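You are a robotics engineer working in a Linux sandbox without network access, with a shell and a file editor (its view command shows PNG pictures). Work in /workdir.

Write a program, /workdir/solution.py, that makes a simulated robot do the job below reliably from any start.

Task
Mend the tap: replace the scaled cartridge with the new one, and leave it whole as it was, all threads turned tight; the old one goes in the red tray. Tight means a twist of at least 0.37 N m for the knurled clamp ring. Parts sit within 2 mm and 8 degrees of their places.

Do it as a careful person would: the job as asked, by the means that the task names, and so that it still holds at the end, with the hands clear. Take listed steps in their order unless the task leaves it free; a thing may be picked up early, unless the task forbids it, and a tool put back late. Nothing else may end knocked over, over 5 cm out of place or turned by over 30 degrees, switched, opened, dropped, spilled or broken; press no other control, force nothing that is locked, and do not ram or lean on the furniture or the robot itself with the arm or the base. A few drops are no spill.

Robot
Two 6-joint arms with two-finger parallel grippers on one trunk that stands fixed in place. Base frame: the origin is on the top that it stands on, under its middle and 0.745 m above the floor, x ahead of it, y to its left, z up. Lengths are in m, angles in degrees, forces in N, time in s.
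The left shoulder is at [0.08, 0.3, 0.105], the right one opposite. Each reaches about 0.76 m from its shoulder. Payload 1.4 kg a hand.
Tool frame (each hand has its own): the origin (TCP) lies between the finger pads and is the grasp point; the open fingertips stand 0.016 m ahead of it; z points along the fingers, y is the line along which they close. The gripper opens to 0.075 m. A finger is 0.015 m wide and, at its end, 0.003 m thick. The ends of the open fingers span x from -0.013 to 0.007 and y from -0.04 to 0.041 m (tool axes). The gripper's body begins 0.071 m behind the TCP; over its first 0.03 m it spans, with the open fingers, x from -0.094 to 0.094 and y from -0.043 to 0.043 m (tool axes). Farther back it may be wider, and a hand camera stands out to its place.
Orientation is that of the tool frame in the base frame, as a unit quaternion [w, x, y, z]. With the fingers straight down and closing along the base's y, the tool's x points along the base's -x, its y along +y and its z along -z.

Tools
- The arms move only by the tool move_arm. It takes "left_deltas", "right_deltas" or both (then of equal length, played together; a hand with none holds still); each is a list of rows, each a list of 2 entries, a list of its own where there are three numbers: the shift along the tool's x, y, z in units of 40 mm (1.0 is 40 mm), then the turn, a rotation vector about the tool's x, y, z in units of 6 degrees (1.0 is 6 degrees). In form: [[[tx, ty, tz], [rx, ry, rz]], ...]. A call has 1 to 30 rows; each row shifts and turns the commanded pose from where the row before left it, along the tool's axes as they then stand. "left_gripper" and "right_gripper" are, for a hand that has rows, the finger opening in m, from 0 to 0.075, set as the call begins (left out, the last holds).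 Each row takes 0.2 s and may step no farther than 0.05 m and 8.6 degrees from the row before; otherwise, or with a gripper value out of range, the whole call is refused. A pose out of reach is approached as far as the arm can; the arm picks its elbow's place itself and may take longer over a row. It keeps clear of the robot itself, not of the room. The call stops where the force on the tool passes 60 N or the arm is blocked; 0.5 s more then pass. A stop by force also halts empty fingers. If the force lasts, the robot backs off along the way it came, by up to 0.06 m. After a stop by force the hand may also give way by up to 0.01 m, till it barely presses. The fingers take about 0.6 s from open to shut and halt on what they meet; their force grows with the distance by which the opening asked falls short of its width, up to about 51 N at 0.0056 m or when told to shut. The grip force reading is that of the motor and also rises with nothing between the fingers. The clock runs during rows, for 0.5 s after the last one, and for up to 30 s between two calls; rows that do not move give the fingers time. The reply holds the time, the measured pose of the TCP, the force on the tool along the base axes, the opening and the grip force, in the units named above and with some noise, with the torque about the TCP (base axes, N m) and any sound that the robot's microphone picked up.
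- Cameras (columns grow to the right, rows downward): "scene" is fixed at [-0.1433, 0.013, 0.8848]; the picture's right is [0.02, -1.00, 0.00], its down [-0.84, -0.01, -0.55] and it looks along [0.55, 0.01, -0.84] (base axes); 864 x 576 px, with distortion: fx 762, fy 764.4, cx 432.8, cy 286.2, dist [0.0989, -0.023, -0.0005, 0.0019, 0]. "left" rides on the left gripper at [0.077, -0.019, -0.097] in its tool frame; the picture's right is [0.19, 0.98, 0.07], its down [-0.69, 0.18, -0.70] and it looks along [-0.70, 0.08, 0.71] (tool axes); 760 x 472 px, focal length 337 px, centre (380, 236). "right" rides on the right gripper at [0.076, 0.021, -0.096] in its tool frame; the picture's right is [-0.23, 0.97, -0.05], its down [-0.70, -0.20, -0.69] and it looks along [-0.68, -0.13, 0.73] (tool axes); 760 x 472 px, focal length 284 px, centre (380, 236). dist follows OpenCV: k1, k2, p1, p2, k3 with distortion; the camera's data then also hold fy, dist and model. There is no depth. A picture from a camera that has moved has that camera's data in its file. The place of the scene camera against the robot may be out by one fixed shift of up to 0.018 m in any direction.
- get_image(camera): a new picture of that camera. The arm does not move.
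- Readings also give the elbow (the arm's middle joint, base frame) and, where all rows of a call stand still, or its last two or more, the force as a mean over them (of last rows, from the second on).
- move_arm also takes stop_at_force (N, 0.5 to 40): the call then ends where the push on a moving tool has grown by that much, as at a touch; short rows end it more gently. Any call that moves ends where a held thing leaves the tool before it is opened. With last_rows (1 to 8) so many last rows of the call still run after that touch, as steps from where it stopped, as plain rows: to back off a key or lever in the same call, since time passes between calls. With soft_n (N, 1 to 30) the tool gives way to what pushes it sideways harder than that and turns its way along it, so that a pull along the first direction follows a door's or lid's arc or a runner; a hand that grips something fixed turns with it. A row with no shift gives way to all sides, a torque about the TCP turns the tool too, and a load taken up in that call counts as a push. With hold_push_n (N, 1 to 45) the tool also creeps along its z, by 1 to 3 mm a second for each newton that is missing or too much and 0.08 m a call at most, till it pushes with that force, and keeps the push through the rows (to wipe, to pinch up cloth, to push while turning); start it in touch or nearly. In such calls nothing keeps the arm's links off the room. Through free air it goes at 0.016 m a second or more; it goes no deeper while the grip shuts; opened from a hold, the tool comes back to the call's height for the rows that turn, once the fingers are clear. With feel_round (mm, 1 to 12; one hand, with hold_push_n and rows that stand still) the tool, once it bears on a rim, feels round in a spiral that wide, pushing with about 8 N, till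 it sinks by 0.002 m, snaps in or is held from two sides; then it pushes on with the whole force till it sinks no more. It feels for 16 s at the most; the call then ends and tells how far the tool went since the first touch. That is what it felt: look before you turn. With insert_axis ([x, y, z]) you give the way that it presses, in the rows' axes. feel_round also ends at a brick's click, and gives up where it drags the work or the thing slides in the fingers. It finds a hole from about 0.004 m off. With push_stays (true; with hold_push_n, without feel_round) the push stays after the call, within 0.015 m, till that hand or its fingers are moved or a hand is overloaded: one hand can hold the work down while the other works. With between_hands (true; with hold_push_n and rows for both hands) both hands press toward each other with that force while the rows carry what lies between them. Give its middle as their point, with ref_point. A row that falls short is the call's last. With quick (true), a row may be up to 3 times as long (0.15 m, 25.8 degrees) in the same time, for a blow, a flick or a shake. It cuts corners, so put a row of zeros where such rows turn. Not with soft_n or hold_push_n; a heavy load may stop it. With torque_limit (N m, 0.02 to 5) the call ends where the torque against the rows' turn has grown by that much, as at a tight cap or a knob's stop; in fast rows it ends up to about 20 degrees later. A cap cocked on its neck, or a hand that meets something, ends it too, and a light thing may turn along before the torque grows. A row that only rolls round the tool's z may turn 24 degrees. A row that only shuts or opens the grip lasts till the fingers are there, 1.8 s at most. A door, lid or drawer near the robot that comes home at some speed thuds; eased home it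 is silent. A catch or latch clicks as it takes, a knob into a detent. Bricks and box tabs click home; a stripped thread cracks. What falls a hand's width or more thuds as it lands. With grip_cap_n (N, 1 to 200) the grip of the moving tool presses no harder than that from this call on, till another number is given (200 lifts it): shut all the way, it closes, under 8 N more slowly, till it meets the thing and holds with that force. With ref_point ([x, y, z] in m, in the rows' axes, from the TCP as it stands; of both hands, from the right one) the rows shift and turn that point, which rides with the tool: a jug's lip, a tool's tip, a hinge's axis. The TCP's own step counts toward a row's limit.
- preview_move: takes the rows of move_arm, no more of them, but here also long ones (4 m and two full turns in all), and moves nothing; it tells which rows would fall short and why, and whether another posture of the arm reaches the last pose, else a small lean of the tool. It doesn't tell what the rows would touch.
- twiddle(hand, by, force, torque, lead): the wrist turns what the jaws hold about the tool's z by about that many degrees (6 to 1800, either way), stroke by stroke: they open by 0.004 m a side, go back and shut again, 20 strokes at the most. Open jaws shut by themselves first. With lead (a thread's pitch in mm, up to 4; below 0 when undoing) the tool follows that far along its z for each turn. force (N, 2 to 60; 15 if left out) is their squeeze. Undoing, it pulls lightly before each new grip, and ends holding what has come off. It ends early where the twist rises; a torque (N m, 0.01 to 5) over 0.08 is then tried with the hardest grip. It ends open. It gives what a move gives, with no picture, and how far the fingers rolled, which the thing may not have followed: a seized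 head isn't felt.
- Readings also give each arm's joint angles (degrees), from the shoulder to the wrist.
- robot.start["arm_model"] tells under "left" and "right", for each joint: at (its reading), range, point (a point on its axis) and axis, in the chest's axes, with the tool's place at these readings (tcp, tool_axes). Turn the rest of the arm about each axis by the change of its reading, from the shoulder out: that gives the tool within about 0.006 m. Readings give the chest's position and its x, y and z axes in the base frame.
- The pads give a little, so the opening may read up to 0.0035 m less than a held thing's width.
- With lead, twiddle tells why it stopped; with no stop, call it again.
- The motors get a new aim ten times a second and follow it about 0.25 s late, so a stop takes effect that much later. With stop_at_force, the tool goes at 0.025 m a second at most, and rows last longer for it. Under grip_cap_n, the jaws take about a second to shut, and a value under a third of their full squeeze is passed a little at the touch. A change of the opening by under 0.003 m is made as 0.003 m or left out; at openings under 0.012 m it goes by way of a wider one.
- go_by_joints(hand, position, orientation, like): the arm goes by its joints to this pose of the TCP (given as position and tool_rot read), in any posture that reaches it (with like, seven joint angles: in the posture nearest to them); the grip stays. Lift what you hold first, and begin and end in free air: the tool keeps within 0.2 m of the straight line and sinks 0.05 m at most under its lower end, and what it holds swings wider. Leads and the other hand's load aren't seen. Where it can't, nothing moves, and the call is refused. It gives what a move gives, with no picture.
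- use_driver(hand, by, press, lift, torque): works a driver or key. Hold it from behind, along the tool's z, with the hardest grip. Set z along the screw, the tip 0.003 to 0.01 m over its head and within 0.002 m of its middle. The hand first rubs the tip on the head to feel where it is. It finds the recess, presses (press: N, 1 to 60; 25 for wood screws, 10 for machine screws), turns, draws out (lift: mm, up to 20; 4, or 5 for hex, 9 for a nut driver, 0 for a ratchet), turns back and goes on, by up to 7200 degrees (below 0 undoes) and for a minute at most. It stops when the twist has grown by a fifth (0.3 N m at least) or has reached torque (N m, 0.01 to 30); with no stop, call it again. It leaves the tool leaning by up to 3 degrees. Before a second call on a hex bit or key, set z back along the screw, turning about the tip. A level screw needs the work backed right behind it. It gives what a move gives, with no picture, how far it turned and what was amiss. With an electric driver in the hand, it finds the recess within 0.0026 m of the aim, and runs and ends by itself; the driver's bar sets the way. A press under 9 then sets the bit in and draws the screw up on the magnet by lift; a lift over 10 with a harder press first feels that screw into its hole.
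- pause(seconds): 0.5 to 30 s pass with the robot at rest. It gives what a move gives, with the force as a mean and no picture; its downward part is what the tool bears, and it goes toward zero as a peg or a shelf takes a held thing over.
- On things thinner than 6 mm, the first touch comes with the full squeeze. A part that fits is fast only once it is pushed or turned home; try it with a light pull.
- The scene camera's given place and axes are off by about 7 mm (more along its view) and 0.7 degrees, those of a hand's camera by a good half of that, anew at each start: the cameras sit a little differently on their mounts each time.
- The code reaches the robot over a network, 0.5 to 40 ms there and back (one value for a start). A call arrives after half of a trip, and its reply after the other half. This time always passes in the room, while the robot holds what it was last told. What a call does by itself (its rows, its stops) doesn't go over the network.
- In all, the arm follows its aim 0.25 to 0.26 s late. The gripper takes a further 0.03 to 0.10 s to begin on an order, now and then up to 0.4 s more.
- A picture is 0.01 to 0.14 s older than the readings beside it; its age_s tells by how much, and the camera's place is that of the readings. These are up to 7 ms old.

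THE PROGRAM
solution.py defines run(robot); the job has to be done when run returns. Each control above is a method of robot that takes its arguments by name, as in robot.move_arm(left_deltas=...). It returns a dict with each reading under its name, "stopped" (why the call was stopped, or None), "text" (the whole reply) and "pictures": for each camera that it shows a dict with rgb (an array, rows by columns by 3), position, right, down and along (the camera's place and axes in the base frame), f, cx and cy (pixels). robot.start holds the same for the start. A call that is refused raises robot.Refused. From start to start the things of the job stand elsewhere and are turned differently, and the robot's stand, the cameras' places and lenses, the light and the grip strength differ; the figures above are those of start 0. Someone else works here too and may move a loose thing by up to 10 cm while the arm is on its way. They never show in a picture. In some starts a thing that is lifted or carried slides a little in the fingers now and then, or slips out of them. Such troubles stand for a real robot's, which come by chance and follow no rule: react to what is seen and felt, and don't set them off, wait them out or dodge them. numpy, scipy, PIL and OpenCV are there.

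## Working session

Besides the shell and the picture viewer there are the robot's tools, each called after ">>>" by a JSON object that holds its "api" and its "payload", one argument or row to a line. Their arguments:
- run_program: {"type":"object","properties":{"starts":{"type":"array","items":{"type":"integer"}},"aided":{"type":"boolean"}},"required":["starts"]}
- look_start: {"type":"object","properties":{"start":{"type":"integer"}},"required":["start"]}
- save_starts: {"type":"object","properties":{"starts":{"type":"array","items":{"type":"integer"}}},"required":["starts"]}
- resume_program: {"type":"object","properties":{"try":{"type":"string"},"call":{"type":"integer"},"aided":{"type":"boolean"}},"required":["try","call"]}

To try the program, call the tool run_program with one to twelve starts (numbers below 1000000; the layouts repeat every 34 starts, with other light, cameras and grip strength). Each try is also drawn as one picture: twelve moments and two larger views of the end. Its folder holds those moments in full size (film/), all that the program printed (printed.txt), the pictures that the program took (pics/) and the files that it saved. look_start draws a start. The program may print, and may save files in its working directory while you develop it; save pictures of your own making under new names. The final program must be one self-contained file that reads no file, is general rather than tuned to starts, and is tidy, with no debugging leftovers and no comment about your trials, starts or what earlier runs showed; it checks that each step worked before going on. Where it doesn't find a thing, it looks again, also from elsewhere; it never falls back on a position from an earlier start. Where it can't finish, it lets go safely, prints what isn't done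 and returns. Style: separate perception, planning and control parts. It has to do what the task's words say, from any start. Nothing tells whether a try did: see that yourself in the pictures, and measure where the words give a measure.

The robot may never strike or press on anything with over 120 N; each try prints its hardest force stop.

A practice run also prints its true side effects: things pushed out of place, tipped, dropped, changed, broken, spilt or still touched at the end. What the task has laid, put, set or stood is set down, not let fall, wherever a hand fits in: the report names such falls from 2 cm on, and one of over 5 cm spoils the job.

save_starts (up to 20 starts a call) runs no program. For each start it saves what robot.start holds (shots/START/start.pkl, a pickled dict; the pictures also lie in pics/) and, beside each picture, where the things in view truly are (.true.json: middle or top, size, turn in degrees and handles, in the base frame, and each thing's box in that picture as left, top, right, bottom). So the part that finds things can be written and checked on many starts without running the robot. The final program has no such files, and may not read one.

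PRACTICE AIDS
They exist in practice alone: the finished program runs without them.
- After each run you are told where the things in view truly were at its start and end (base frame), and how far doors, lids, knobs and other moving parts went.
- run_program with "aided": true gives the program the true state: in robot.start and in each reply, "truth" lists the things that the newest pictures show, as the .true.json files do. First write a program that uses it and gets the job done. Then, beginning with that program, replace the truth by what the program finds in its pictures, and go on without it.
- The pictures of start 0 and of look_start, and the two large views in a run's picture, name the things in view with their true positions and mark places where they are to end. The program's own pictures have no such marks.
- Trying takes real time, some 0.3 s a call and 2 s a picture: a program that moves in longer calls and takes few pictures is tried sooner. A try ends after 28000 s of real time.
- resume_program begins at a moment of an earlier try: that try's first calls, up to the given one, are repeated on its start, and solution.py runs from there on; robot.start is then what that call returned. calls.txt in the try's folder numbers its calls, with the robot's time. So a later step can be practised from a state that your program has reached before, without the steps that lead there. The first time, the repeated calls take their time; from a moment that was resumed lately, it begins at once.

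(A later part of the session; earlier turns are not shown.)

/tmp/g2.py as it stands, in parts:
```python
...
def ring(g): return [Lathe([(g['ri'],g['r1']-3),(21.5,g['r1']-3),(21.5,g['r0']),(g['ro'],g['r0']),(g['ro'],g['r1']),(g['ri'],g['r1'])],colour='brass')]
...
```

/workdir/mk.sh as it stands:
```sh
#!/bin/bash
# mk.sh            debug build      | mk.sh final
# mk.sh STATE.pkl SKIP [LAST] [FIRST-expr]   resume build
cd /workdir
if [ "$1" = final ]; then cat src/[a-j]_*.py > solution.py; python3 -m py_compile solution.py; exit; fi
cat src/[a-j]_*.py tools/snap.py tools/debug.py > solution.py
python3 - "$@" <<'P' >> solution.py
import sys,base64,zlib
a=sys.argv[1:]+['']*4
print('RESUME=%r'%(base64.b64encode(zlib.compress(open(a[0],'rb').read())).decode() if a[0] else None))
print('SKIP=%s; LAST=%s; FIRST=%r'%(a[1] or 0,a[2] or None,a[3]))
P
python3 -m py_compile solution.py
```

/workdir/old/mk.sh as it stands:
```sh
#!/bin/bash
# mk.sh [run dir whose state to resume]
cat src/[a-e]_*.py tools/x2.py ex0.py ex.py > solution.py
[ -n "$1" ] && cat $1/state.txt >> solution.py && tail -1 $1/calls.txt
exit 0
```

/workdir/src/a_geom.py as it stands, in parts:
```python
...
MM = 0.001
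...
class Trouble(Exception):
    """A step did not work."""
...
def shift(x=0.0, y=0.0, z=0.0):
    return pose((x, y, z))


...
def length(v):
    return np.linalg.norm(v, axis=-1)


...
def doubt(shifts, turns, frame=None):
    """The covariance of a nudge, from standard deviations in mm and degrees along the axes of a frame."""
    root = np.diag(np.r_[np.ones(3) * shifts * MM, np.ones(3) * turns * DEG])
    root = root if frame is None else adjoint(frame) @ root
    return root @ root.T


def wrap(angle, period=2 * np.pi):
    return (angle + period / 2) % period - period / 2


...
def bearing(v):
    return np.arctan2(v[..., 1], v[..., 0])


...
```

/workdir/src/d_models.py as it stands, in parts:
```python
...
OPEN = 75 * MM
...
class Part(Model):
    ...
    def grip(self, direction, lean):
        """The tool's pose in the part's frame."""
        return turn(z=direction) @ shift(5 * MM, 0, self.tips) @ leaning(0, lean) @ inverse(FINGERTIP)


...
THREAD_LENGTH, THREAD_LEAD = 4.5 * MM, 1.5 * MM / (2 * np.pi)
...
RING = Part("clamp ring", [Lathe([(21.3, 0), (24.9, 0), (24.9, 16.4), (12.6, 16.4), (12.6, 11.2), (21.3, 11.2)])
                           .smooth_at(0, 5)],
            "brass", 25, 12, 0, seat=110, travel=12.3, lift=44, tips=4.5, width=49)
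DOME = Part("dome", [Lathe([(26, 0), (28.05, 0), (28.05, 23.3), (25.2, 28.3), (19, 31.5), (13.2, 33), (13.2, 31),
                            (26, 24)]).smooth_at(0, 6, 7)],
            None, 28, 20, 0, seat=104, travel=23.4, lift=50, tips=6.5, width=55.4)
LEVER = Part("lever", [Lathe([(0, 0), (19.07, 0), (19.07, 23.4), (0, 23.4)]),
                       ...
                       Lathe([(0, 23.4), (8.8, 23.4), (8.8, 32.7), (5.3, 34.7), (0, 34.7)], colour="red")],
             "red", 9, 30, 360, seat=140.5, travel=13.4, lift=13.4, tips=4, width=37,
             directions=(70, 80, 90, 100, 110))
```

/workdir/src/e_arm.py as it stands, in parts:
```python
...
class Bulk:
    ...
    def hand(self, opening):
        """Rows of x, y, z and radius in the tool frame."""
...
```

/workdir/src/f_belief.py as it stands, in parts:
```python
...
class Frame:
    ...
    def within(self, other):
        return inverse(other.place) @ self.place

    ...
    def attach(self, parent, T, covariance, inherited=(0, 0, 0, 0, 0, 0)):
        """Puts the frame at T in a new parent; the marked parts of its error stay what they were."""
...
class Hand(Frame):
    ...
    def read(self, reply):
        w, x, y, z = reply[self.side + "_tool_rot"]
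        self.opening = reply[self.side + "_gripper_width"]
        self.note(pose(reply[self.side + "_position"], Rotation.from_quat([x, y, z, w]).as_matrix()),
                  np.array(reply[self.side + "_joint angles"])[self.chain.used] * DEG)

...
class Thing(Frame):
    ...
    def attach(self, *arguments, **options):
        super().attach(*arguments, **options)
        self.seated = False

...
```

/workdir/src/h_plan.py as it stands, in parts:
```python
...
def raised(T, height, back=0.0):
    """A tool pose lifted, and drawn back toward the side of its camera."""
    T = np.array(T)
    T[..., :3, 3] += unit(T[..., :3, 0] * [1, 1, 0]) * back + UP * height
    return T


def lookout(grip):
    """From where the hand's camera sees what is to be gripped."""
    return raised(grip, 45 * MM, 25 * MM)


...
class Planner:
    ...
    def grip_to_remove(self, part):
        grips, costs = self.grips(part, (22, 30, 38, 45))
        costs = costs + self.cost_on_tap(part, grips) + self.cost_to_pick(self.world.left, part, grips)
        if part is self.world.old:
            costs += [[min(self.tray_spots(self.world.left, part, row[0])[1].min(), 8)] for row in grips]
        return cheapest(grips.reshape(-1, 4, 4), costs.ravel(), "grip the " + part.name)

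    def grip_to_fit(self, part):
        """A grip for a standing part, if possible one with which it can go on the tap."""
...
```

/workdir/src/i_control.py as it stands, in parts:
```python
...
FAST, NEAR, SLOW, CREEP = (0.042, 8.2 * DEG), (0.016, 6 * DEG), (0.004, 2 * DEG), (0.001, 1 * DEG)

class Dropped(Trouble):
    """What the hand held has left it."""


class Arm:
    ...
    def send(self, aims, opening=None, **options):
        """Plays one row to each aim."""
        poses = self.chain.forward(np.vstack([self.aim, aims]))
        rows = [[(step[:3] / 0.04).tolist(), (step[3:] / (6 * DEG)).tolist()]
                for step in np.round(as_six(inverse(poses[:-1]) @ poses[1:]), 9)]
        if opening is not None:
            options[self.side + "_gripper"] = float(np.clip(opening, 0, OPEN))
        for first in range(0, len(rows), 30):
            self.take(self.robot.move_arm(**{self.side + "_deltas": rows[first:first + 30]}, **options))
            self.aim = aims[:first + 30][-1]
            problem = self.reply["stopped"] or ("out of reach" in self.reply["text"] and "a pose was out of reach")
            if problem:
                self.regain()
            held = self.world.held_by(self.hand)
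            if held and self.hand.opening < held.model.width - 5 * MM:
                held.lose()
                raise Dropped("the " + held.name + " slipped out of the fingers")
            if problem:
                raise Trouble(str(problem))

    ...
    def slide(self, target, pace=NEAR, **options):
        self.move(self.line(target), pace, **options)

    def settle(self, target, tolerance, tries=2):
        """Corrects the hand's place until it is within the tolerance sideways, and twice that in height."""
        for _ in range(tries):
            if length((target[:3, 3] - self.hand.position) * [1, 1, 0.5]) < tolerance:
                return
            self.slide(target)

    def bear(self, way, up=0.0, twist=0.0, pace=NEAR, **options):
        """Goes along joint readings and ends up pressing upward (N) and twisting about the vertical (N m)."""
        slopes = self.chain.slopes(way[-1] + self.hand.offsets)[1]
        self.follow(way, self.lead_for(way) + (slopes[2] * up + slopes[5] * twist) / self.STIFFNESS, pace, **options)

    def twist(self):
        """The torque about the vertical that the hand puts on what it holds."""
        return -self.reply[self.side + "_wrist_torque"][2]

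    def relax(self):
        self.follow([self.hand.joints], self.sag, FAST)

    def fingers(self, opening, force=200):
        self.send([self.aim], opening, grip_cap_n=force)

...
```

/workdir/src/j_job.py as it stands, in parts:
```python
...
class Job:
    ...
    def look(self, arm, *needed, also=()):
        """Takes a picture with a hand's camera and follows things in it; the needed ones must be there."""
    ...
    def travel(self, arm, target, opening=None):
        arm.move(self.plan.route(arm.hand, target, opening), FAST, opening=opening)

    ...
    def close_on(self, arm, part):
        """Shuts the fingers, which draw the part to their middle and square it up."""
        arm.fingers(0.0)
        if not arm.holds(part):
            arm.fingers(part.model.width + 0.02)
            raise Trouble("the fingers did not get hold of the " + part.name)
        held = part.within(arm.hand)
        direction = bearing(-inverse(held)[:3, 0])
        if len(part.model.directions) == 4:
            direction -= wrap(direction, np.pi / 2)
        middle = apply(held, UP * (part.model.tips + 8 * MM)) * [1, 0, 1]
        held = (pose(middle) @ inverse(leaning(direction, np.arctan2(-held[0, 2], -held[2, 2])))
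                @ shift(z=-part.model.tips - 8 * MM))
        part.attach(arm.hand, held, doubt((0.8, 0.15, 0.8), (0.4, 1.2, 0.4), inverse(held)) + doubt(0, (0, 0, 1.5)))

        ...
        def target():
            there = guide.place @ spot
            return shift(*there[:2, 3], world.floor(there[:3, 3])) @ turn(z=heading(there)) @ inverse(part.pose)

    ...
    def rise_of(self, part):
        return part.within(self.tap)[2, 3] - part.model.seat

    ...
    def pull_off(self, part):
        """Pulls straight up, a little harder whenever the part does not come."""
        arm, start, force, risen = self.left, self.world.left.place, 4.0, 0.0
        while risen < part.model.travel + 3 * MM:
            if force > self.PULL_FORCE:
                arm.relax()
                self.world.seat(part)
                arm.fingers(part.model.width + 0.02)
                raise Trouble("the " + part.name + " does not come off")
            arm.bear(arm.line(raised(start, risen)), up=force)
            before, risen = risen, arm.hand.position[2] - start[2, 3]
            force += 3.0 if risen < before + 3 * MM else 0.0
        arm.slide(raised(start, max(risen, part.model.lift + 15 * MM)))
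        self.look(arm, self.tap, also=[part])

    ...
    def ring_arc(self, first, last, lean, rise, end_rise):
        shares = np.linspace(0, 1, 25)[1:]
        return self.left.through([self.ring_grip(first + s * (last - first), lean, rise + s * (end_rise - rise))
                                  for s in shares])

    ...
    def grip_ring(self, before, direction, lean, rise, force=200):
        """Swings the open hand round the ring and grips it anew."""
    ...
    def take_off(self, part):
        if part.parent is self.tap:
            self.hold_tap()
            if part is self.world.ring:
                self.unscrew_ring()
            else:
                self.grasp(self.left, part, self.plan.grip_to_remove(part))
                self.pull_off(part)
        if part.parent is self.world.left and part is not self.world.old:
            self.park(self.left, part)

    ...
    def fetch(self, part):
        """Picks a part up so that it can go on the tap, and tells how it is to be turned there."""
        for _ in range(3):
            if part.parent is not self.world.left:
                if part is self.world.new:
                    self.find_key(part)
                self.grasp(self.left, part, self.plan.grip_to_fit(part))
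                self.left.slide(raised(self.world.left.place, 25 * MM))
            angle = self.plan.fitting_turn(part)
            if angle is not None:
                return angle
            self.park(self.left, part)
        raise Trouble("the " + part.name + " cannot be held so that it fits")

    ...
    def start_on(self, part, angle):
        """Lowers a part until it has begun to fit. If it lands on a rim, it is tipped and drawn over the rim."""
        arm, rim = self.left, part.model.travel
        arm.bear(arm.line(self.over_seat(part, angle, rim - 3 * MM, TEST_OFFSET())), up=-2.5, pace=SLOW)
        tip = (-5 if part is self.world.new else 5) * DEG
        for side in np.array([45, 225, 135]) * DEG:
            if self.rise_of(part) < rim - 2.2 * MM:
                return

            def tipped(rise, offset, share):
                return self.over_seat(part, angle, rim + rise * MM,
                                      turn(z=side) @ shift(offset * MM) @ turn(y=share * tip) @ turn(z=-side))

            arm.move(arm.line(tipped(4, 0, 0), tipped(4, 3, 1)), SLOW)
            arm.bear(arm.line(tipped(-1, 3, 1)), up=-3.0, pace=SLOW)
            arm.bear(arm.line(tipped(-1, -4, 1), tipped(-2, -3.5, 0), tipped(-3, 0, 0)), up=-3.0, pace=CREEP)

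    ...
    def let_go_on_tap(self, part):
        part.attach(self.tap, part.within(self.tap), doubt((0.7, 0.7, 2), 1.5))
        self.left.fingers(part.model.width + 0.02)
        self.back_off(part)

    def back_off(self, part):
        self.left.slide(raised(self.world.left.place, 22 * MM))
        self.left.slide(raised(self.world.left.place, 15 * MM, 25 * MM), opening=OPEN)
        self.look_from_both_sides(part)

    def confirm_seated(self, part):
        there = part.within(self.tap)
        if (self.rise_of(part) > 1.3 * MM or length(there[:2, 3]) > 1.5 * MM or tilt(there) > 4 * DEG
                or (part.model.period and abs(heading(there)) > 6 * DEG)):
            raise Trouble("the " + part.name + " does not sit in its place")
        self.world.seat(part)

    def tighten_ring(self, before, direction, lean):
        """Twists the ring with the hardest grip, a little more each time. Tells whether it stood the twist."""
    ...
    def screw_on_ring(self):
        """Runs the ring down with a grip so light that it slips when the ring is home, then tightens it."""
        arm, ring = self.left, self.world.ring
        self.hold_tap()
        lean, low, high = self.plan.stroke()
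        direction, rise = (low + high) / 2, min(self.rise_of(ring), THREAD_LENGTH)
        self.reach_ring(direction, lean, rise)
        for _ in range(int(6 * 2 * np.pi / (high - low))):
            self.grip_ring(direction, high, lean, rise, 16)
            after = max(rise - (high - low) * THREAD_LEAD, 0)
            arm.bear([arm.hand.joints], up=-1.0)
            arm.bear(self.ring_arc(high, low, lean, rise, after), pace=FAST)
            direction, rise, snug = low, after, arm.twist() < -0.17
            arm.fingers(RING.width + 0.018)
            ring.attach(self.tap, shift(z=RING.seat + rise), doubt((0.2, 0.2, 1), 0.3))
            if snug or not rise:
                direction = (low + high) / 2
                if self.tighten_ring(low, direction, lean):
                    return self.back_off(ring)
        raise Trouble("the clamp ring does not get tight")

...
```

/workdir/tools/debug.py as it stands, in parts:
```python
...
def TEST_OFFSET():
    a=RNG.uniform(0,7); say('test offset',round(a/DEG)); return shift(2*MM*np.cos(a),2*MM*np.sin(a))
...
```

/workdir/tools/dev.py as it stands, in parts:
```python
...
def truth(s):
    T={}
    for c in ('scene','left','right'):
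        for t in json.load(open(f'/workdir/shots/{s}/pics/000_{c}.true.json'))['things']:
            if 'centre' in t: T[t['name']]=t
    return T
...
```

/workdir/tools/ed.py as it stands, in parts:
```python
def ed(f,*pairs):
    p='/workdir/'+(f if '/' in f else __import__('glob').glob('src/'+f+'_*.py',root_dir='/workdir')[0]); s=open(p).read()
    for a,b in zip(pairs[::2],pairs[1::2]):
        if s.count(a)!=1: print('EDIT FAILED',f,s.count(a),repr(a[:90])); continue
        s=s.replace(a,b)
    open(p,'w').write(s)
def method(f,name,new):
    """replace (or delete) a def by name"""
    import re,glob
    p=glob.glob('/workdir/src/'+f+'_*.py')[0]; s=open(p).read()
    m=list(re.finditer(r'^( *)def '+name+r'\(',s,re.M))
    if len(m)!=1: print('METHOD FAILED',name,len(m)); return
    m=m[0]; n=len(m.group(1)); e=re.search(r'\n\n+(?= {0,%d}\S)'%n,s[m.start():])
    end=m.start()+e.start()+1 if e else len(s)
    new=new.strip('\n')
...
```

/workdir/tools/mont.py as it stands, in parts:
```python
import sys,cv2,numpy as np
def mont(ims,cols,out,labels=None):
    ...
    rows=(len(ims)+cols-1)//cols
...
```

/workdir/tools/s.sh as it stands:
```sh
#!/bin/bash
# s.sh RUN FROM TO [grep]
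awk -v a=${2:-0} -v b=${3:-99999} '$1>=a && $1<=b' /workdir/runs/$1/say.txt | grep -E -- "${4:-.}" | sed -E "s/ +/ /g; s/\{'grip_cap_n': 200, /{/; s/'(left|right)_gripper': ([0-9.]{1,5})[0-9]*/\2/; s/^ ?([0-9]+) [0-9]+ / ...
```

```bash
cd /workdir
cat > /tmp/e.py <<'E'
exec(open('tools/ed.py').read())
ed('d','shift(5 * MM, 0, self.tips)','shift(0.5 * MM, 0, self.tips)','lift=44, tips=4.5','lift=44, tips=6.5','lift=50, tips=6.5','lift=50, tips=8.5','lift=13.4, tips=4,','lift=13.4, tips=8.5,')
ed('i','''class Dropped(Trouble):''','''class Stopped(Trouble):
    """A move ended before its last row."""


class Dropped(Trouble):''','raise Trouble(str(problem))','raise Stopped(str(problem))',
'''    def twist(self):''','''    def wind(self, way, limit):
        """Turns along joint readings until the twist has grown by the limit. Tells whether it did."""
        try:
            self.bear(way, pace=FAST, torque_limit=limit)
        except Stopped:
            return True
        return False

    def twist(self):''')
method('j','grasp','''
    def grasp(self, arm, part, choose_grip):
        """Closes in on a part, starting anew whenever it turns out to be elsewhere, and takes hold of it."""
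        guide = self.tap if part.seated else part

        def near(target, tolerance):
            return length((target[:3, 3] - arm.hand.position)[:2]) < tolerance

        for _ in range(6):
            grip = choose_grip(part)
            self.travel(arm, lookout(part.place @ grip), OPEN)
            self.look(arm, guide)
            if not near(lookout(part.place @ grip), 8 * MM):
                continue
            arm.settle(lookout(part.place @ grip), 4 * MM)
            arm.slide(raised(part.place @ grip, 16 * MM), opening=part.model.width + 0.025)
            self.look(arm, guide)
            if near(part.place @ grip, 6 * MM):
                arm.slide(part.place @ grip)
                arm.settle(part.place @ grip, 1.5 * MM)
                if length((part.place @ grip)[:3, 3] - arm.hand.position) < 5 * MM:
                    return self.close_on(arm, part)
            arm.slide(raised(arm.hand.place, 35 * MM))
        raise Trouble("the fingers cannot get round the " + part.name)
''')
ed('j','self.plan.grip_to_remove(part))','self.plan.grip_to_remove)','self.plan.grip_to_fit(part))','self.plan.grip_to_fit)',
'''        arm.fingers(part.model.width + 0.02)
        arm.slide(raised(arm.hand.place, 22 * MM))''','''        arm.relax()
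        arm.fingers(part.model.width + 0.02)
        arm.slide(raised(arm.hand.place, 22 * MM))''',
', TEST_OFFSET())',')',
'doubt((0.7, 0.7, 2), 1.5))','doubt((2, 2, 3), 2.5))',
'length(there[:2, 3]) > 1.5 * MM','length(there[:2, 3]) > 2.5 * MM',
'''            self.grip_ring(direction, high, lean, rise, 16)
            after = max(rise - (high - low) * THREAD_LEAD, 0)
            arm.bear([arm.hand.joints], up=-1.0)
            arm.bear(self.ring_arc(high, low, lean, rise, after), pace=FAST)
            direction, rise, snug = low, after, arm.twist() < -0.17
            arm.fingers(RING.width + 0.018)
            ring.attach(self.tap, shift(z=RING.seat + rise), doubt((0.2, 0.2, 1), 0.3))
            if snug or not rise:
                direction = (low + high) / 2
                if self.tighten_ring(low, direction, lean):
                    return self.back_off(ring)
''','''            self.grip_ring(direction, high, lean, rise, 22)
            after = max(rise - (high - low) * THREAD_LEAD, 0)
            snug = arm.wind(self.ring_arc(high, low, lean, rise, after), 0.2)
            direction, rise = middle + wrap(bearing(-arm.hand.within(self.tap)[:3, 0]) - middle), after
            arm.fingers(RING.width + 0.018)
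            ring.attach(self.tap, shift(z=RING.seat + rise), doubt((0.2, 0.2, 1), 0.3))
            if snug:
                if self.tighten_ring(direction, middle, lean):
                    return self.back_off(ring)
                direction = middle
''',
'''        direction, rise = (low + high) / 2, min(self.rise_of(ring), THREAD_LENGTH)
''','''        direction = middle = (low + high) / 2
        rise = min(self.rise_of(ring), THREAD_LENGTH)
''')
E
python3 /tmp/e.py; ./mk.sh
export OMP_NUM_THREADS=1 OPENBLAS_NUM_THREADS=1; python3 - <<'E'
exec(open('/workdir/tools/dev.py').read())
import collections
c=collections.defaultdict(list)
for s in range(40):
    for n,t in truth(s).items(): c[n].append((s,t))
for n,v in c.items(): print(n,len(v),{k:x for k,x in v[0][1].items() if k not in('name','box')})
E
```

```text
spare basin mixer 40 {'centre': [0.307, 0.074, 0.055], 'size': [0.13, 0.174, 0.12], 'yaw': -125.0, 'tilt': 0, 'foot_top_z': [-0.005, 0.115]}
new cartridge 38 {'centre': [0.359, 0.284, 0.033], 'size': [0.035, 0.038, 0.068], 'yaw': -17.0, 'tilt': 0, 'foot_top_z': [-0.001, 0.067]}
dome cover 40 {'centre': [0.333, 0.056, 0.115], 'size': [0.056, 0.056, 0.033], 'yaw': -125.0, 'tilt': 0, 'foot_top_z': [0.099, 0.132]}
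mixer lever 40 {'centre': [0.306, 0.075, 0.152], 'size': [0.038, 0.105, 0.034], 'yaw': -125.0, 'tilt': 0, 'foot_top_z': [0.135, 0.169]}
lever plug 40 {'centre': [0.333, 0.056, 0.162], 'size': [0.018, 0.018, 0.017], 'yaw': -125.0, 'tilt': 0, 'foot_top_z': [0.153, 0.17]}
grey spares tray 40 {'centre': [0.431, 0.299, 0.001], 'size': [0.2, 0.24, 0.012], 'yaw': -123.0, 'tilt': 0, 'foot_top_z': [-0.005, 0.007]}
orange t-shirt 40 {'centre': [0.337, -0.19, 0.017], 'corners': [[0.236, -0.145, 0.005], [0.303, -0.314, 0.0], [0.432, -0.248, 0.01], [0.396, -0.115, 0.011]], 'top_z': 0.06, 'own_corners': [[0.39, -0.205, -0.002], [0.33, -0.192, -0.004], [0.352, -0.121, -0.004], [0.296, -0.306, -0.004]], 'lies_open': 0.22, 'neck': [0.279, -0.187, -0.003]}
mixer leaflet 40 {'centre': [0.59, 0.073, 0.127], 'size': [0.42, 0.193, 0.265], 'yaw': -128.0, 'tilt': 0, 'foot_top_z': [-0.005, 0.26]}
red tray 40 {'centre': [0.148, -0.054, 0.009], 'size': [0.13, 0.13, 0.028], 'yaw': -131.0, 'tilt': 0, 'foot_top_z': [-0.005, 0.023]}
scaled cartridge 1 {'centre': [0.303, 0.137, 0.118], 'size': [0.035, 0.038, 0.068], 'yaw': -62.0, 'tilt': 0, 'foot_top_z': [0.084, 0.152]}
```

>>> {"api": "run_program", "payload": {
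  "starts": [2,3,9,10],
  "aided": true
}}

```text
start 2: the program ran to its end; ended at 541 s after 397 calls; force stops 0; side effects: none; picture: runs/020_start2/film.png
truly, at the start (base frame, m): spare basin mixer middle [0.334, 0.132, 0.051], turned -115.0 degrees; new cartridge middle [0.219, 0.317, 0.029], turned -60.0 degrees; dome cover middle [0.363, 0.118, 0.111], turned -115.0 degrees; mixer lever middle [0.333, 0.133, 0.148], turned -115.0 degrees; lever plug middle [0.363, 0.118, 0.158], turned -115.0 degrees; mixer leaflet middle [0.544, 0.254, 0.123], turned -84.0 degrees; grey spares tray middle [0.271, 0.372, -0.003], turned -77.0 degrees; red tray middle [0.316, -0.099, 0.005], turned -74.0 degrees; orange t-shirt middle [0.534, -0.066, 0.013], its own corners (two of the hem, then the upper outer ends) [[0.583, -0.041, -0.006], [0.53, -0.072, -0.008], [0.498, -0.006, -0.008], [0.583, -0.179, -0.008]], the middle of its top edge [0.49, -0.103, -0.007], 22% lying open
truly, at the end (base frame, m): spare basin mixer middle [0.387, 0.158, 0.051], turned 118.0 degrees; new cartridge middle [0.361, 0.144, 0.111], turned 118.0 degrees; knurled clamp ring middle [0.359, 0.143, 0.109], turned 124.0 degrees; dome cover middle [0.333, 0.345, 0.011], turned -119.0 degrees; mixer lever middle [0.269, 0.406, 0.012], turned -90.0 degrees; lever plug middle [0.302, 0.406, 0.021], turned -90.0 degrees; scaled cartridge middle [0.315, -0.096, 0.029], turned -140.0 degrees; red tray top [0.316, -0.099, -0.005], turned -74.0 degrees; grey spares tray middle [0.272, 0.372, -0.003], turned -77.0 degrees; mixer leaflet middle [0.544, 0.254, 0.123], turned -84.0 degrees; red tray middle [0.316, -0.099, 0.005], turned -74.0 degrees; orange t-shirt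 middle [0.534, -0.066, 0.013], its own corners (two of the hem, then the upper outer ends) [[0.583, -0.041, -0.006], [0.53, -0.072, -0.008], [0.498, -0.006, -0.008], [0.583, -0.179, -0.008]], the middle of its top edge [0.49, -0.103, -0.007], 22% lying open
Stopped: the clamp ring does not get tight
Not done: screw the clamp ring tight; put on the dome; put on the lever

start 3: the program ran to its end; ended at 492 s after 327 calls; force stops 0; side effects: none; picture: runs/020_start3/film.png
truly, at the start (base frame, m): spare basin mixer middle [0.36, 0.126, 0.053], turned -84.0 degrees; new cartridge middle [0.24, 0.309, 0.031], turned -108.0 degrees; dome cover middle [0.392, 0.129, 0.114], turned -84.0 degrees; mixer lever middle [0.359, 0.126, 0.15], turned -84.0 degrees; lever plug middle [0.392, 0.129, 0.16], turned -84.0 degrees; red tray top [0.342, -0.089, -0.003], turned -94.0 degrees; grey spares tray middle [0.301, 0.375, -0.001], turned -87.0 degrees; mixer leaflet middle [0.589, 0.242, 0.126], turned -90.0 degrees; red tray middle [0.342, -0.089, 0.007], turned -94.0 degrees; orange t-shirt middle [0.559, -0.079, 0.015], its own corners (two of the hem, then the upper outer ends) [[0.61, -0.057, -0.004], [0.555, -0.085, -0.005], [0.528, -0.016, -0.006], [0.6, -0.195, -0.005]], the middle of its top edge [0.513, -0.113, -0.005], 22% lying open
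truly, at the end (base frame, m): spare basin mixer middle [0.36, 0.126, 0.053], turned -84.0 degrees; new cartridge middle [0.391, 0.13, 0.113], turned -84.0 degrees; knurled clamp ring middle [0.392, 0.13, 0.111], turned -130.0 degrees; dome cover middle [0.393, 0.134, 0.13], turned -102.0 degrees; mixer lever middle [0.266, 0.386, 0.014], turned -61.0 degrees; lever plug middle [0.295, 0.402, 0.024], turned -61.0 degrees; scaled cartridge middle [0.339, -0.085, 0.031], turned -141.0 degrees; red tray top [0.342, -0.089, -0.003], turned -94.0 degrees; grey spares tray middle [0.301, 0.375, -0.001], turned -87.0 degrees; mixer leaflet middle [0.589, 0.242, 0.126], turned -90.0 degrees; red tray middle [0.342, -0.089, 0.007], turned -94.0 degrees; orange t-shirt middle [0.559, -0.079, 0.015], its own corners (two of the hem, then the upper outer ends) [[0.61, -0.057, -0.004], [0.555, -0.085, -0.005], [0.528, -0.016, -0.006], [0.6, -0.195, -0.005]], the middle of its top edge [0.513, -0.113, -0.005], 22% lying open
Stopped: the dome does not sit in its place
Not done: put on the dome; put on the lever

start 9: the program ran to its end; ended at 467 s after 311 calls; force stops 0; side effects: none; picture: runs/020_start9/film.png
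truly, at the start (base frame, m): spare basin mixer middle [0.287, 0.059, 0.059], turned -88.0 degrees; new cartridge middle [0.224, 0.291, 0.037], turned 72.0 degrees; dome cover middle [0.319, 0.06, 0.119], turned -88.0 degrees; mixer lever middle [0.286, 0.059, 0.156], turned -88.0 degrees; lever plug middle [0.319, 0.06, 0.165], turned -88.0 degrees; red tray top [0.272, -0.092, 0.003], turned -104.0 degrees; grey spares tray middle [0.308, 0.311, 0.005], turned -102.0 degrees; mixer leaflet middle [0.542, 0.193, 0.131], turned -98.0 degrees; orange t-shirt middle [0.489, -0.15, 0.02], its own corners (two of the hem, then the upper outer ends) [[0.541, -0.133, 0.002], [0.484, -0.156, 0.0], [0.463, -0.085, 0.0], [0.519, -0.27, 0.0]], the middle of its top edge [0.44, -0.18, 0.0], 22% lying open; red tray middle [0.272, -0.092, 0.013], turned -104.0 degrees
truly, at the end (base frame, m): spare basin mixer middle [0.289, 0.072, 0.059], turned -105.0 degrees; new cartridge middle [0.318, 0.064, 0.119], turned -105.0 degrees; knurled clamp ring middle [0.32, 0.064, 0.117], turned -105.0 degrees; dome cover middle [0.319, 0.067, 0.135], turned -76.0 degrees; mixer lever middle [0.314, 0.322, 0.019], turned -100.0 degrees; lever plug middle [0.346, 0.316, 0.029], turned -100.0 degrees; scaled cartridge middle [0.267, -0.092, 0.037], turned -60.0 degrees; red tray top [0.272, -0.092, 0.003], turned -104.0 degrees; grey spares tray middle [0.308, 0.31, 0.005], turned -102.0 degrees; mixer leaflet middle [0.542, 0.193, 0.131], turned -98.0 degrees; orange t-shirt middle [0.489, -0.15, 0.02], its own corners (two of the hem, then the upper outer ends) [[0.541, -0.133, 0.002], [0.484, -0.156, 0.0], [0.463, -0.085, 0.0], [0.519, -0.27, 0.0]], the middle of its top edge [0.44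, -0.18, 0.0], 22% lying open; red tray middle [0.272, -0.092, 0.013], turned -104.0 degrees
Stopped: the dome does not sit in its place
Not done: put on the dome; put on the lever

start 10: the program ran to its end; ended at 182 s after 107 calls; force stops 0; side effects: mt knurled ring is still touched; picture: runs/020_start10/film.png
truly, at the start (base frame, m): spare basin mixer middle [0.236, 0.049, 0.051], turned -91.0 degrees; new cartridge middle [0.251, 0.216, 0.029], turned -26.0 degrees; dome cover middle [0.268, 0.048, 0.112], turned -91.0 degrees; mixer lever middle [0.235, 0.049, 0.148], turned -91.0 degrees; lever plug middle [0.268, 0.048, 0.158], turned -91.0 degrees; red tray top [0.321, -0.14, -0.005], turned -76.0 degrees; mixer leaflet middle [0.557, 0.28, 0.124], turned -90.0 degrees; grey spares tray middle [0.301, 0.268, -0.003], turned -86.0 degrees; red tray middle [0.321, -0.14, 0.005], turned -76.0 degrees; orange t-shirt middle [0.558, -0.159, 0.013], its own corners (two of the hem, then the upper outer ends) [[0.608, -0.135, -0.006], [0.554, -0.165, -0.007], [0.525, -0.097, -0.008], [0.604, -0.273, -0.007]], the middle of its top edge [0.513, -0.194, -0.007], 22% lying open
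truly, at the end (base frame, m): spare basin mixer middle [0.236, 0.049, 0.051], turned -91.0 degrees; new cartridge middle [0.251, 0.216, 0.029], turned -26.0 degrees; knurled clamp ring middle [0.306, 0.381, 0.182], turned 5.0 degrees; dome cover middle [0.36, 0.23, 0.012], turned -81.0 degrees; mixer lever middle [0.291, 0.292, 0.012], turned -81.0 degrees; lever plug middle [0.324, 0.298, 0.022], turned -81.0 degrees; scaled cartridge middle [0.267, 0.048, 0.111], turned -91.0 degrees; grey spares tray middle [0.301, 0.268, -0.003], turned -86.0 degrees; mixer leaflet middle [0.557, 0.28, 0.124], turned -90.0 degrees; red tray middle [0.321, -0.14, 0.005], turned -76.0 degrees; orange t-shirt middle [0.558, -0.159, 0.013], its own corners (two of the hem, then the upper outer ends) [[0.608, -0.135, -0.006], [0.554, -0.165, -0.007], [0.525, -0.097, -0.008], [0.604, -0.273, -0.007]], the middle of its top edge [0.513, -0.194, -0.007], 22% lying open
Stopped: no reachable pose to put the clamp ring down
Not done: unscrew the clamp ring; pull out the old cartridge; put the old cartridge in the red tray; fit the new cartridge; screw the clamp ring tight; put on the dome; put on the lever
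```

```bash
cd /workdir; W=230 tools/s.sh 020_start2 225 275 | grep -v -E "bear|clamp ring 0" | head -70
```

```text
225 l 12 [361.3 121.4 125.2] w74.8 g0 F [-4 3 -3] Tz-0.06 
226 see l tap 0.63/0.63 n490 d[-1.9 -0.1 -0.1 0 0.1 0.6] err[3 -10 1 -1]
227 l 1 {'grip_cap_n': 22, 0.0} [360.8 120.7 125.0] w49.4 g20 F [0 -0 0] Tz0.04 
228 l 22 {'torque_limit': 0.2} [363.9 122.4 124.0] w49.4 g20 F [3 -1 1] Tz0.02 
229 l 1 {0.067} [364.3 122.2 124.2] w67.4 g0 F [-1 1 -2] Tz0.07 
229 >grip_ring 0.005166 2.958 0.2793 0.003059 22
230 l 22 [360.3 119.6 124.2] w67.4 g0 F [0 -0 -0] Tz-0.06 
231 see l tap 0.63/0.63 n496 d[-1.2 -0.3 -0.1 0 0.1 0.4] err[3 -10 2 -1]
232 l 1 {'grip_cap_n': 22, 0.0} [360.4 120.1 123.7] w49.5 g18 F [-1 1 0] Tz0.02 
233 l 22 {'torque_limit': 0.2} [363.9 123.2 122.9] w49.6 g18 F [-5 1 0] Tz0.04 
234 l 1 {0.067} [364.0 122.7 122.9] w66.5 g0 F [-1 0 -1] Tz-0.05 
234 >grip_ring -0.001998 2.958 0.2793 0.00235 22
235 l 22 [359.7 118.8 123.6] w66.5 g0 F [-2 2 -1] Tz0.02 
236 see l tap 0.62/0.62 n498 d[-0.9 -0.4 -0.2 0 0.1 0.4] err[3 -10 2 -1]
237 l 1 {'grip_cap_n': 22, 0.0} [360.0 119.4 123.4] w49.4 g20 F [-2 1 1] Tz-0.03 
238 l 22 {'torque_limit': 0.2} [364.1 123.0 122.4] w49.3 g20 F [-2 -1 -0] Tz0.06 
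239 l 1 {0.067} [364.4 122.2 122.5] w67.3 g0 F [-1 1 -1] Tz0.03 
239 >grip_ring 0.005615 2.958 0.2793 0.001642 22
240 l 22 [360.2 119.3 122.2] w67.3 g0 F [-1 2 -1] Tz-0.05 
241 see l tap 0.61/0.61 n492 d[-1.2 -0.3 -0.2 0 0.1 0.4] err[3 -10 2 -1]
242 l 1 {'grip_cap_n': 22, 0.0} [360.1 119.7 121.4] w49.6 g20 F [-2 1 -0] Tz-0.01 
243 l 22 {'torque_limit': 0.2} [364.0 123.6 120.5] w49.6 g20 F [-2 -0 0] Tz0.01 
244 l 1 {0.067} [364.2 123.4 120.6] w66.5 g0 F [-3 1 -1] Tz0.02 
244 >grip_ring 0.006189 2.958 0.2793 0.0009337 22
245 l 22 [361.4 120.4 122.3] w66.5 g0 F [-2 2 -2] Tz-0.01 
246 see l tap 0.63/0.63 n491 d[-0.8 -0.5 -0.2 -0.1 0.1 0.3] err[3 -9 2 -1]
247 l 1 [361.8 120.2 122.4] w66.5 g0 F [0 -1 -0] Tz-0.06 
248 l 1 [361.2 120.0 121.5] w66.5 g0 F [3 -2 1] Tz-0.03 
249 l 1 {'grip_cap_n': 22, 0.0} [360.7 120.4 121.1] w49.1 g20 F [-0 -1 -0] Tz0.02 
250 l 22 {'torque_limit': 0.2} [363.6 122.0 120.3] w49.1 g20 F [-3 0 0] Tz0.07 
251 l 1 {0.067} [363.2 121.5 121.7] w67.1 g0 F [-1 -1 0] Tz0.03 
251 >grip_ring 0.00107 2.958 0.2793 0.0002254 22
252 l 22 [359.5 120.1 120.8] w67.1 g0 F [-2 1 -1] Tz0.00 
253 see l tap 0.61/0.61 n490 d[-0.9 -0.4 -0.1 0 0.1 0.3] err[2 -9 2 -1]
254 l 1 {'grip_cap_n': 22, 0.0} [360.0 120.1 120.8] w49.7 g19 F [-0 1 0] Tz-0.05 
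255 l 22 {'torque_limit': 0.2} [363.7 123.3 120.0] w49.7 g19 F [-2 0 0] Tz0.06 
256 l 1 {0.067} [364.1 122.7 120.7] w66.7 g0 F [0 0 0] Tz0.03 
256 >grip_ring -0.004531 2.958 0.2793 0 22
257 l 22 [360.9 121.0 120.8] w66.7 g0 F [-3 1 -2] Tz-0.03 
258 see l tap 0.61/0.60 n482 d[-1.8 -0.3 0 0 0.1 0.5] err[3 -9 2 -1]
259 l 1 {'grip_cap_n': 22, 0.0} [360.4 120.0 120.6] w49.0 g20 F [-1 0 -1] Tz0.02 
260 l 22 {'torque_limit': 0.2} [361.1 123.2 120.0] w49.0 g21 F [-0 1 1] Tz-0.17 !! stopped in row 11 (left hand): the torque grew by the amount asked; the commanded pose is now the measured one ## stopped in row 11 (left hand): th
261 . go_b l 0 [360.9 122.9 120.0] w49.0 g21 F [-1 1 1] Tz0.05 
262 l 1 {0.067} [360.9 123.0 120.0] w66.9 g0 F [-1 1 1] Tz-0.01 
262 >tighten_ring 1.74 1.474 0.2793
262 >grip_ring 1.74 1.474 0.2793 0
263 l 3 [360.9 121.1 120.2] w66.9 g0 F [1 -1 0] Tz0.02 
264 see l tap 0.58/0.55 n543 d[-1.9 1.2 0.7 0.3 0 1.1] err[2 -10 2 -4]
265 l 1 [361.3 122.8 120.5] w66.9 g0 F [3 -2 1] Tz-0.06 
266 l 1 {0.0} [361.5 122.9 120.6] w49.3 g50 F [-1 -0 -1] Tz-0.02 
267 l 1 [361.3 123.5 120.7] w49.3 g49 F [2 -3 1] Tz0.24 
268 l 1 [361.1 123.6 120.7] w49.3 g50 F [-1 -1 -0] Tz0.26 
269 l 1 [360.6 124.4 120.8] w49.3 g50 F [-1 -0 1] Tz0.28 
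270 l 1 [359.7 123.7 120.8] w49.3 g50 F [2 -1 2] Tz0.16 
271 l 1 [360.7 124.5 120.6] w49.3 g50 F [-3 2 1] Tz0.28 
272 l 1 [360.2 124.7 120.8] w49.3 g51 F [2 -2 1] Tz0.27 
273 l 1 [360.1 125.1 120.7] w49.3 g50 F [-2 0 -2] Tz0.23 
274 l 1 [360.3 125.0 120.7] w49.3 g51 F [-1 0 -1] Tz0.31 
275 l 1 [360.8 125.0 120.6] w49.3 g50 F [-1 0 1] Tz0.29 
```

```bash
cd /workdir && grep -n tighten_ring runs/020_start3/say.txt runs/020_start9/say.txt | cut -c1-80;  W=150 tools/s.sh 020_start3 255 330 | grep -v -E "bear \{\}|clamp ring 0" | head -120
```

```text
runs/020_start3/say.txt:484: 274   420       >tighten_ring 0.108 0.9867 0.384
runs/020_start9/say.txt:443: 250   390       >tighten_ring 1.229 0.7886 0.2793
255 see l tap 0.59/0.59 n542 d[0.4 0.8 -0.2 0.2 0.2 -0.2] err[7 1 1 1]
256 l 1 {'grip_cap_n': 22, 0.0} [392.0 127.8 126.9] w48.9 g22 F [1 -1 1] Tz0.00 
257 l 21 {'torque_limit': 0.2} [393.8 133.8 125.0] w48.9 g22 F [0 0 -0] Tz0.03 
258 l 1 {0.067} [393.8 132.9 125.2] w66.9 g0 F [-1 1 -0] Tz0.04 
258 >grip_ring -0.3955 2.383 0.384 0.00123 22
259 l 21 [391.8 128.7 126.1] w66.9 g0 F [-4 3 -3] Tz-0.06 
260 see l tap 0.59/0.59 n533 d[-0.2 1.5 -0.3 0.2 0.1 0.0] err[7 2 1 1]
261 l 1 {'grip_cap_n': 22, 0.0} [391.7 127.6 126.1] w49.1 g22 F [1 -1 1] Tz0.03 
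262 l 21 {'torque_limit': 0.2} [393.8 133.6 124.1] w49.0 g21 F [-7 1 0] Tz0.11 
263 l 1 {0.067} [393.6 133.3 124.3] w67.0 g0 F [-0 -1 0] Tz0.02 
263 >grip_ring -0.3963 2.383 0.384 0.000563 22
264 l 21 [392.2 126.8 125.0] w67.0 g0 F [-2 1 -1] Tz-0.03 
265 see l tap 0.59/0.59 n536 d[0.3 0.2 -0.4 0.1 0.1 -0.2] err[7 2 1 1]
266 l 1 {'grip_cap_n': 22, 0.0} [391.7 127.2 124.8] w49.3 g23 F [-1 0 -0] Tz-0.06 
267 l 21 {'torque_limit': 0.2} [393.5 134.0 123.2] w49.2 g22 F [-1 -0 -1] Tz0.05 
268 l 1 {0.067} [393.7 134.0 123.4] w67.2 g0 F [-2 0 -1] Tz0.06 
268 >grip_ring -0.3964 2.383 0.384 0 22
269 l 21 [391.1 127.3 124.6] w67.2 g0 F [-1 3 -2] Tz-0.04 
270 see l tap 0.59/0.59 n537 d[0.1 0.3 -0.2 0.1 0.1 -0.1] err[7 2 1 1]
271 l 1 {'grip_cap_n': 22, 0.0} [392.0 127.8 125.0] w49.4 g22 F [-0 0 1] Tz-0.02 
272 l 21 {'torque_limit': 0.2} [392.6 132.5 123.4] w49.3 g22 F [2 -1 2] Tz-0.14 !! stopped in row 18 (left hand): the torque grew by the amount asked;
273 . go_b l 0 [392.5 132.3 123.3] w49.3 g22 F [0 -2 0] Tz0.02 
274 l 1 {0.067} [392.6 132.0 123.3] w67.3 g0 F [-0 -0 -0] Tz-0.02 
274 >tighten_ring 0.108 0.9867 0.384
274 >grip_ring 0.108 0.9867 0.384 0
275 l 8 [388.3 129.4 122.6] w67.3 g0 F [2 -1 0] Tz-0.03 
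276 see l tap 0.55/0.55 n600 d[0.1 -0.1 1.0 0.1 0 -0.1] err[7 2 1 1]
277 l 1 [388.5 130.3 123.7] w67.3 g0 F [-0 -0 -0] Tz-0.03 
278 l 1 {0.0} [389.3 130.7 124.3] w49.3 g55 F [2 1 1] Tz-0.04 
279 l 1 [389.2 130.4 124.1] w49.3 g55 F [0 -1 -0] Tz0.38 
280 l 1 [389.6 131.2 123.9] w49.3 g55 F [-1 0 0] Tz0.49 
281 l 1 [389.9 131.6 124.3] w49.3 g55 F [-1 -1 0] Tz0.62 
282 l 1 [389.4 130.9 124.4] w49.3 g55 F [-1 1 0] Tz-0.11 
283 l 1 {0.067} [389.6 131.1 124.4] w67.3 g0 F [-1 1 -0] Tz-0.03 
283 >back_off clamp ring
284 l 3 [389.4 130.3 147.1] w67.3 g0 F [-4 2 -3] Tz0.00 
285 l 3 {0.075} [367.8 142.2 161.9] w75.0 g0 F [2 -1 1] Tz0.00 
286 see l tap 0.60/0.60 n691 d[-0.6 -0.3 0.1 0 0 0.1] err[7 2 0 1]
287 see r tap 0.44/0.44 n601 d[-2.4 -0.1 0.3 -0.1 0.2 0.2] err[7 2 -0 1]
287 >confirm_seated clamp ring
287 >attempt put_on dome 16
287 >put_on dome 16
287 >fetch dome
287 >grasp left dome grip_to_fit
288 l 8 {0.075} [326.3 351.3 64.5] w75.0 g0 F [1 0 1] Tz0.00 
289 see l dome 0.76/0.76 n171 d[0.1 0.4 0.1 0 0 -0.0] err[3 3 -0 -0]
290 l 4 {0.075} [350.2 351.1 33.8] w75.0 g0 F [-1 0 0] Tz-0.01 
291 see l dome 0.59/0.60 n173 d[0.9 0.5 0.7 0.2 0 -0.1] err[3 3 -0 -0]
292 l 2 [352.3 350.2 18.6] w75.0 g0 F [4 1 1] Tz-0.03 
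292 >close_on left dome
293 l 1 {0.0} [351.5 349.8 17.7] w55.7 g55 F [-0 0 0] Tz0.02 
294 l 3 [351.9 349.3 42.0] w55.7 g55 F [-1 0 -2] Tz0.00 
294 >watch_tap
294 >stop_helping
295 r 4 [417.0 92.3 123.1] w0.0 g38 F [-3 -2 -1] Tz-0.02 
296 r 10 [416.9 24.6 246.0] w0.0 g38 F [2 0 -0] Tz-0.05 
297 r 11 {0.075} [343.9 -21.1 277.9] w74.5 g0 F [-3 -1 -4] Tz-0.07 
297 >line_up dome 5.934
298 l 9 [388.9 130.9 180.4] w55.7 g56 F [4 -0 2] Tz-0.02 
299 see l tap 0.63/0.63 n628 d[-0.8 -0.2 0.5 0 0 0.4] err[6 2 -0 1]
299 see l dome 0.61/0.61 n169 d[0.0 0.1 -0.1 -0.5 0.2 -0.0] held[4.5 0 20.8 -0.1 22.3 -0.0] ontap[1.3 -0.6 61.8 -0.7 0.6 0.0] TRUE[0 0 61 0 0 -20]
300 see r tap 0.56/0.56 n327 d[3.6 0.3 -5.3 -0.4 -0.4 -0.3] err[7 2 -0 1]
300 see r dome 0.73/0.73 n95 d[-0.8 0.1 0.4 -0.1 -0.1 0.0] held[4.5 0 20.8 -0.1 22.3 -0.0] ontap[0.9 -0.7 62.2 -0.7 0.6 -0.0] TRUE[0 0 61 0 0 -20]
301 l 4 [388.5 132.2 146.7] w55.6 g55 F [0 -0 1] Tz0.03 
302 see l tap 0.63/0.62 n508 d[-0.8 0.4 0.8 0.1 0 0.2] err[7 2 0 1]
302 see l dome 0.64/0.64 n169 d[0.0 0.1 -0.1 0 0 -0.0] held[4.4 0 20.8 -0.1 22.4 -0.0] ontap[0.6 -0.8 27.7 0 -0.2 -0.0] TRUE[0 -1 28 0 0 -20]
303 see r tap 0.67/0.68 n106 d[0.6 -0.2 -0.2 0 -0.1 -0.0] err[6 2 0 1]
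303 see r dome 0.72/0.74 n91 d[0.1 -0.3 0.4 0.1 0.1 -0.0] held[4.5 0 20.8 -0.1 22.4 -0.0] ontap[0.5 -1.0 27.9 0 -0.1 0.0] TRUE[0 -1 28 0 0 -20]
304 l 1 [388.3 132.4 144.0] w55.6 g55 F [-3 1 -1] Tz0.04 
305 l 1 [389.4 132.5 145.7] w55.6 g55 F [-4 2 -4] Tz0.06 
305 >start_on dome 5.934
306 l 5 [388.5 133.0 140.7] w55.6 g55 F [2 -2 4] Tz-0.01 
306 bear {'up': -2.5} miss [-0.9 0.6 1.7 0.2 0 -0.1] ontap[-0.7 -0.9 22.1 0 0.2 -0.0]
307 l 6 [391.4 128.2 147.7] w55.6 g55 F [-2 2 -2] Tz-0.03 
308 l 5 [391.2 128.9 139.5] w55.6 g55 F [0 -0 4] Tz0.05 
308 bear {'up': -3.0} miss [-0.9 0.8 -2.0 0.5 0.7 -0.1] ontap[1.6 0.3 20.4 -2.7 5.1 0.0]
309 l 16 [390.4 131.1 140.5] w55.6 g54 F [-2 1 2] Tz0.00 
309 bear {'up': -3.0} miss [1.0 -1.0 1.8 -0.2 0 0.0] ontap[1.1 0.9 22.3 0 -0.2 -0.0]
310 l 7 [387.3 135.8 145.2] w55.6 g54 F [1 -1 1] Tz0.05 
311 l 5 [385.2 137.1 139.5] w55.6 g55 F [-3 2 0] Tz-0.01 
311 bear {'up': -3.0} miss [-1.6 1.2 -0.2 0.1 0.2 0.1] ontap[-4.1 -2.8 22.2 1.9 -4.4 -0.0]
312 l 18 [388.2 132.1 140.2] w55.6 g55 F [0 -0 4] Tz0.03 
312 bear {'up': -3.0} miss [-1.2 0.3 1.7 -0.1 0 0.2] ontap[-0.5 -1.1 22.2 0 -0.1 0.0]
313 l 6 [394.3 134.2 146.8] w55.6 g55 F [-2 0 -1] Tz0.03 
314 l 5 [392.0 134.9 140.9] w55.6 g55 F [2 -1 4] Tz0.02 
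314 bear {'up': -3.0} miss [-1.3 0.9 0.3 0.3 0.7 0.0] ontap[-2.5 1.3 22.7 -5.1 -1.7 -0.0]
315 l 17 [389.5 132.5 140.8] w55.6 g55 F [1 0 3] Tz0.00 
315 bear {'up': -3.0} miss [0.2 0.9 2.4 0.2 -0.5 0.3] ontap[-1.0 0.5 22.9 0.5 0.1 -0.0]
315 >push_home dome 16
316 l 2 [389.5 132.5 140.6] w55.6 g55 F [1 -1 8] Tz0.02 
316 bear {'up': -4.0} miss [0 0.1 4.8 -0.2 -0.3 -0.0] ontap[-0.9 0.6 22.7 0.8 -0.1 -0.0]
317 l 3 [389.3 132.7 140.0] w55.6 g55 F [-0 -1 12] Tz0.01 
317 bear {'up': -8.0} miss [-0.2 0.3 4.3 -0.2 -0.4 -0.0] ontap[-1.1 0.5 22.1 0.9 -0.1 -0.0]
318 l 3 [389.2 132.7 139.5] w55.6 g55 F [-1 2 15] Tz-0.03 
318 bear {'up': -12.0} miss [-0.3 0.3 4.4 -0.3 -0.5 -0.0] ontap[-1.1 0.4 21.7 1.0 -0.3 0.0]
319 l 3 [389.2 132.7 139.0] w55.6 g55 F [-3 2 19] Tz-0.01 
319 bear {'up': -16.0} miss [-0.3 0.3 4.4 -0.3 -0.5 -0.0] ontap[-1.1 0.4 21.2 1.0 -0.3 -0.0]
320 l 3 [389.7 132.6 141.2] w55.6 g55 F [-0 1 1] Tz-0.05 
320 >let_go_on_tap dome
321 l 1 {0.075} [389.5 132.9 141.2] w74.6 g0 F [-1 1 -1] Tz0.00 
321 >back_off dome
322 l 3 [389.9 132.9 164.3] w74.6 g0 F [-1 1 -1] Tz0.01 
323 l 3 {0.075} [367.3 143.1 179.1] w74.6 g0 F [2 -0 2] Tz-0.02 
324 see l tap 0.63/0.63 n544 d[-0.3 -0.5 1.0 0 0 -0.0] err[6 2 -0 1]
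324 see l dome 0.36/0.68 n171 d[1.1 -0.9 -6.8 0.6 -12.8 0.0] ontap[0 -0.1 16.7 -2.5 -12.7 -0.0] TRUE[-5 2 10 0 0 -18]
325 see r tap 0.56/0.52 n87 d[-0.1 -0.6 0.2 -0.1 0 -0.0] err[6 2 -0 1]
325 see r dome 0.63/0.63 n148 d[0.1 0.7 -0.1 0.1 0.2 -0.2] ontap[0.2 0.2 16.5 -2.4 -12.6 0.0] TRUE[-5 2 10 0 0 -18]
325 >confirm_seated dome
325 !! TROUBLE Trouble the dome does not sit in its place
325 >withdraw
325 >clear_view
325 >stop_helping
326 r 12 [310.0 -398.3 147.7] w74.5 g0 F [-1 2 -2] Tz0.03 
327 l 9 [290.8 382.8 200.6] w74.6 g0 F [2 0 3] Tz0.02 
327 END cpu 51
```

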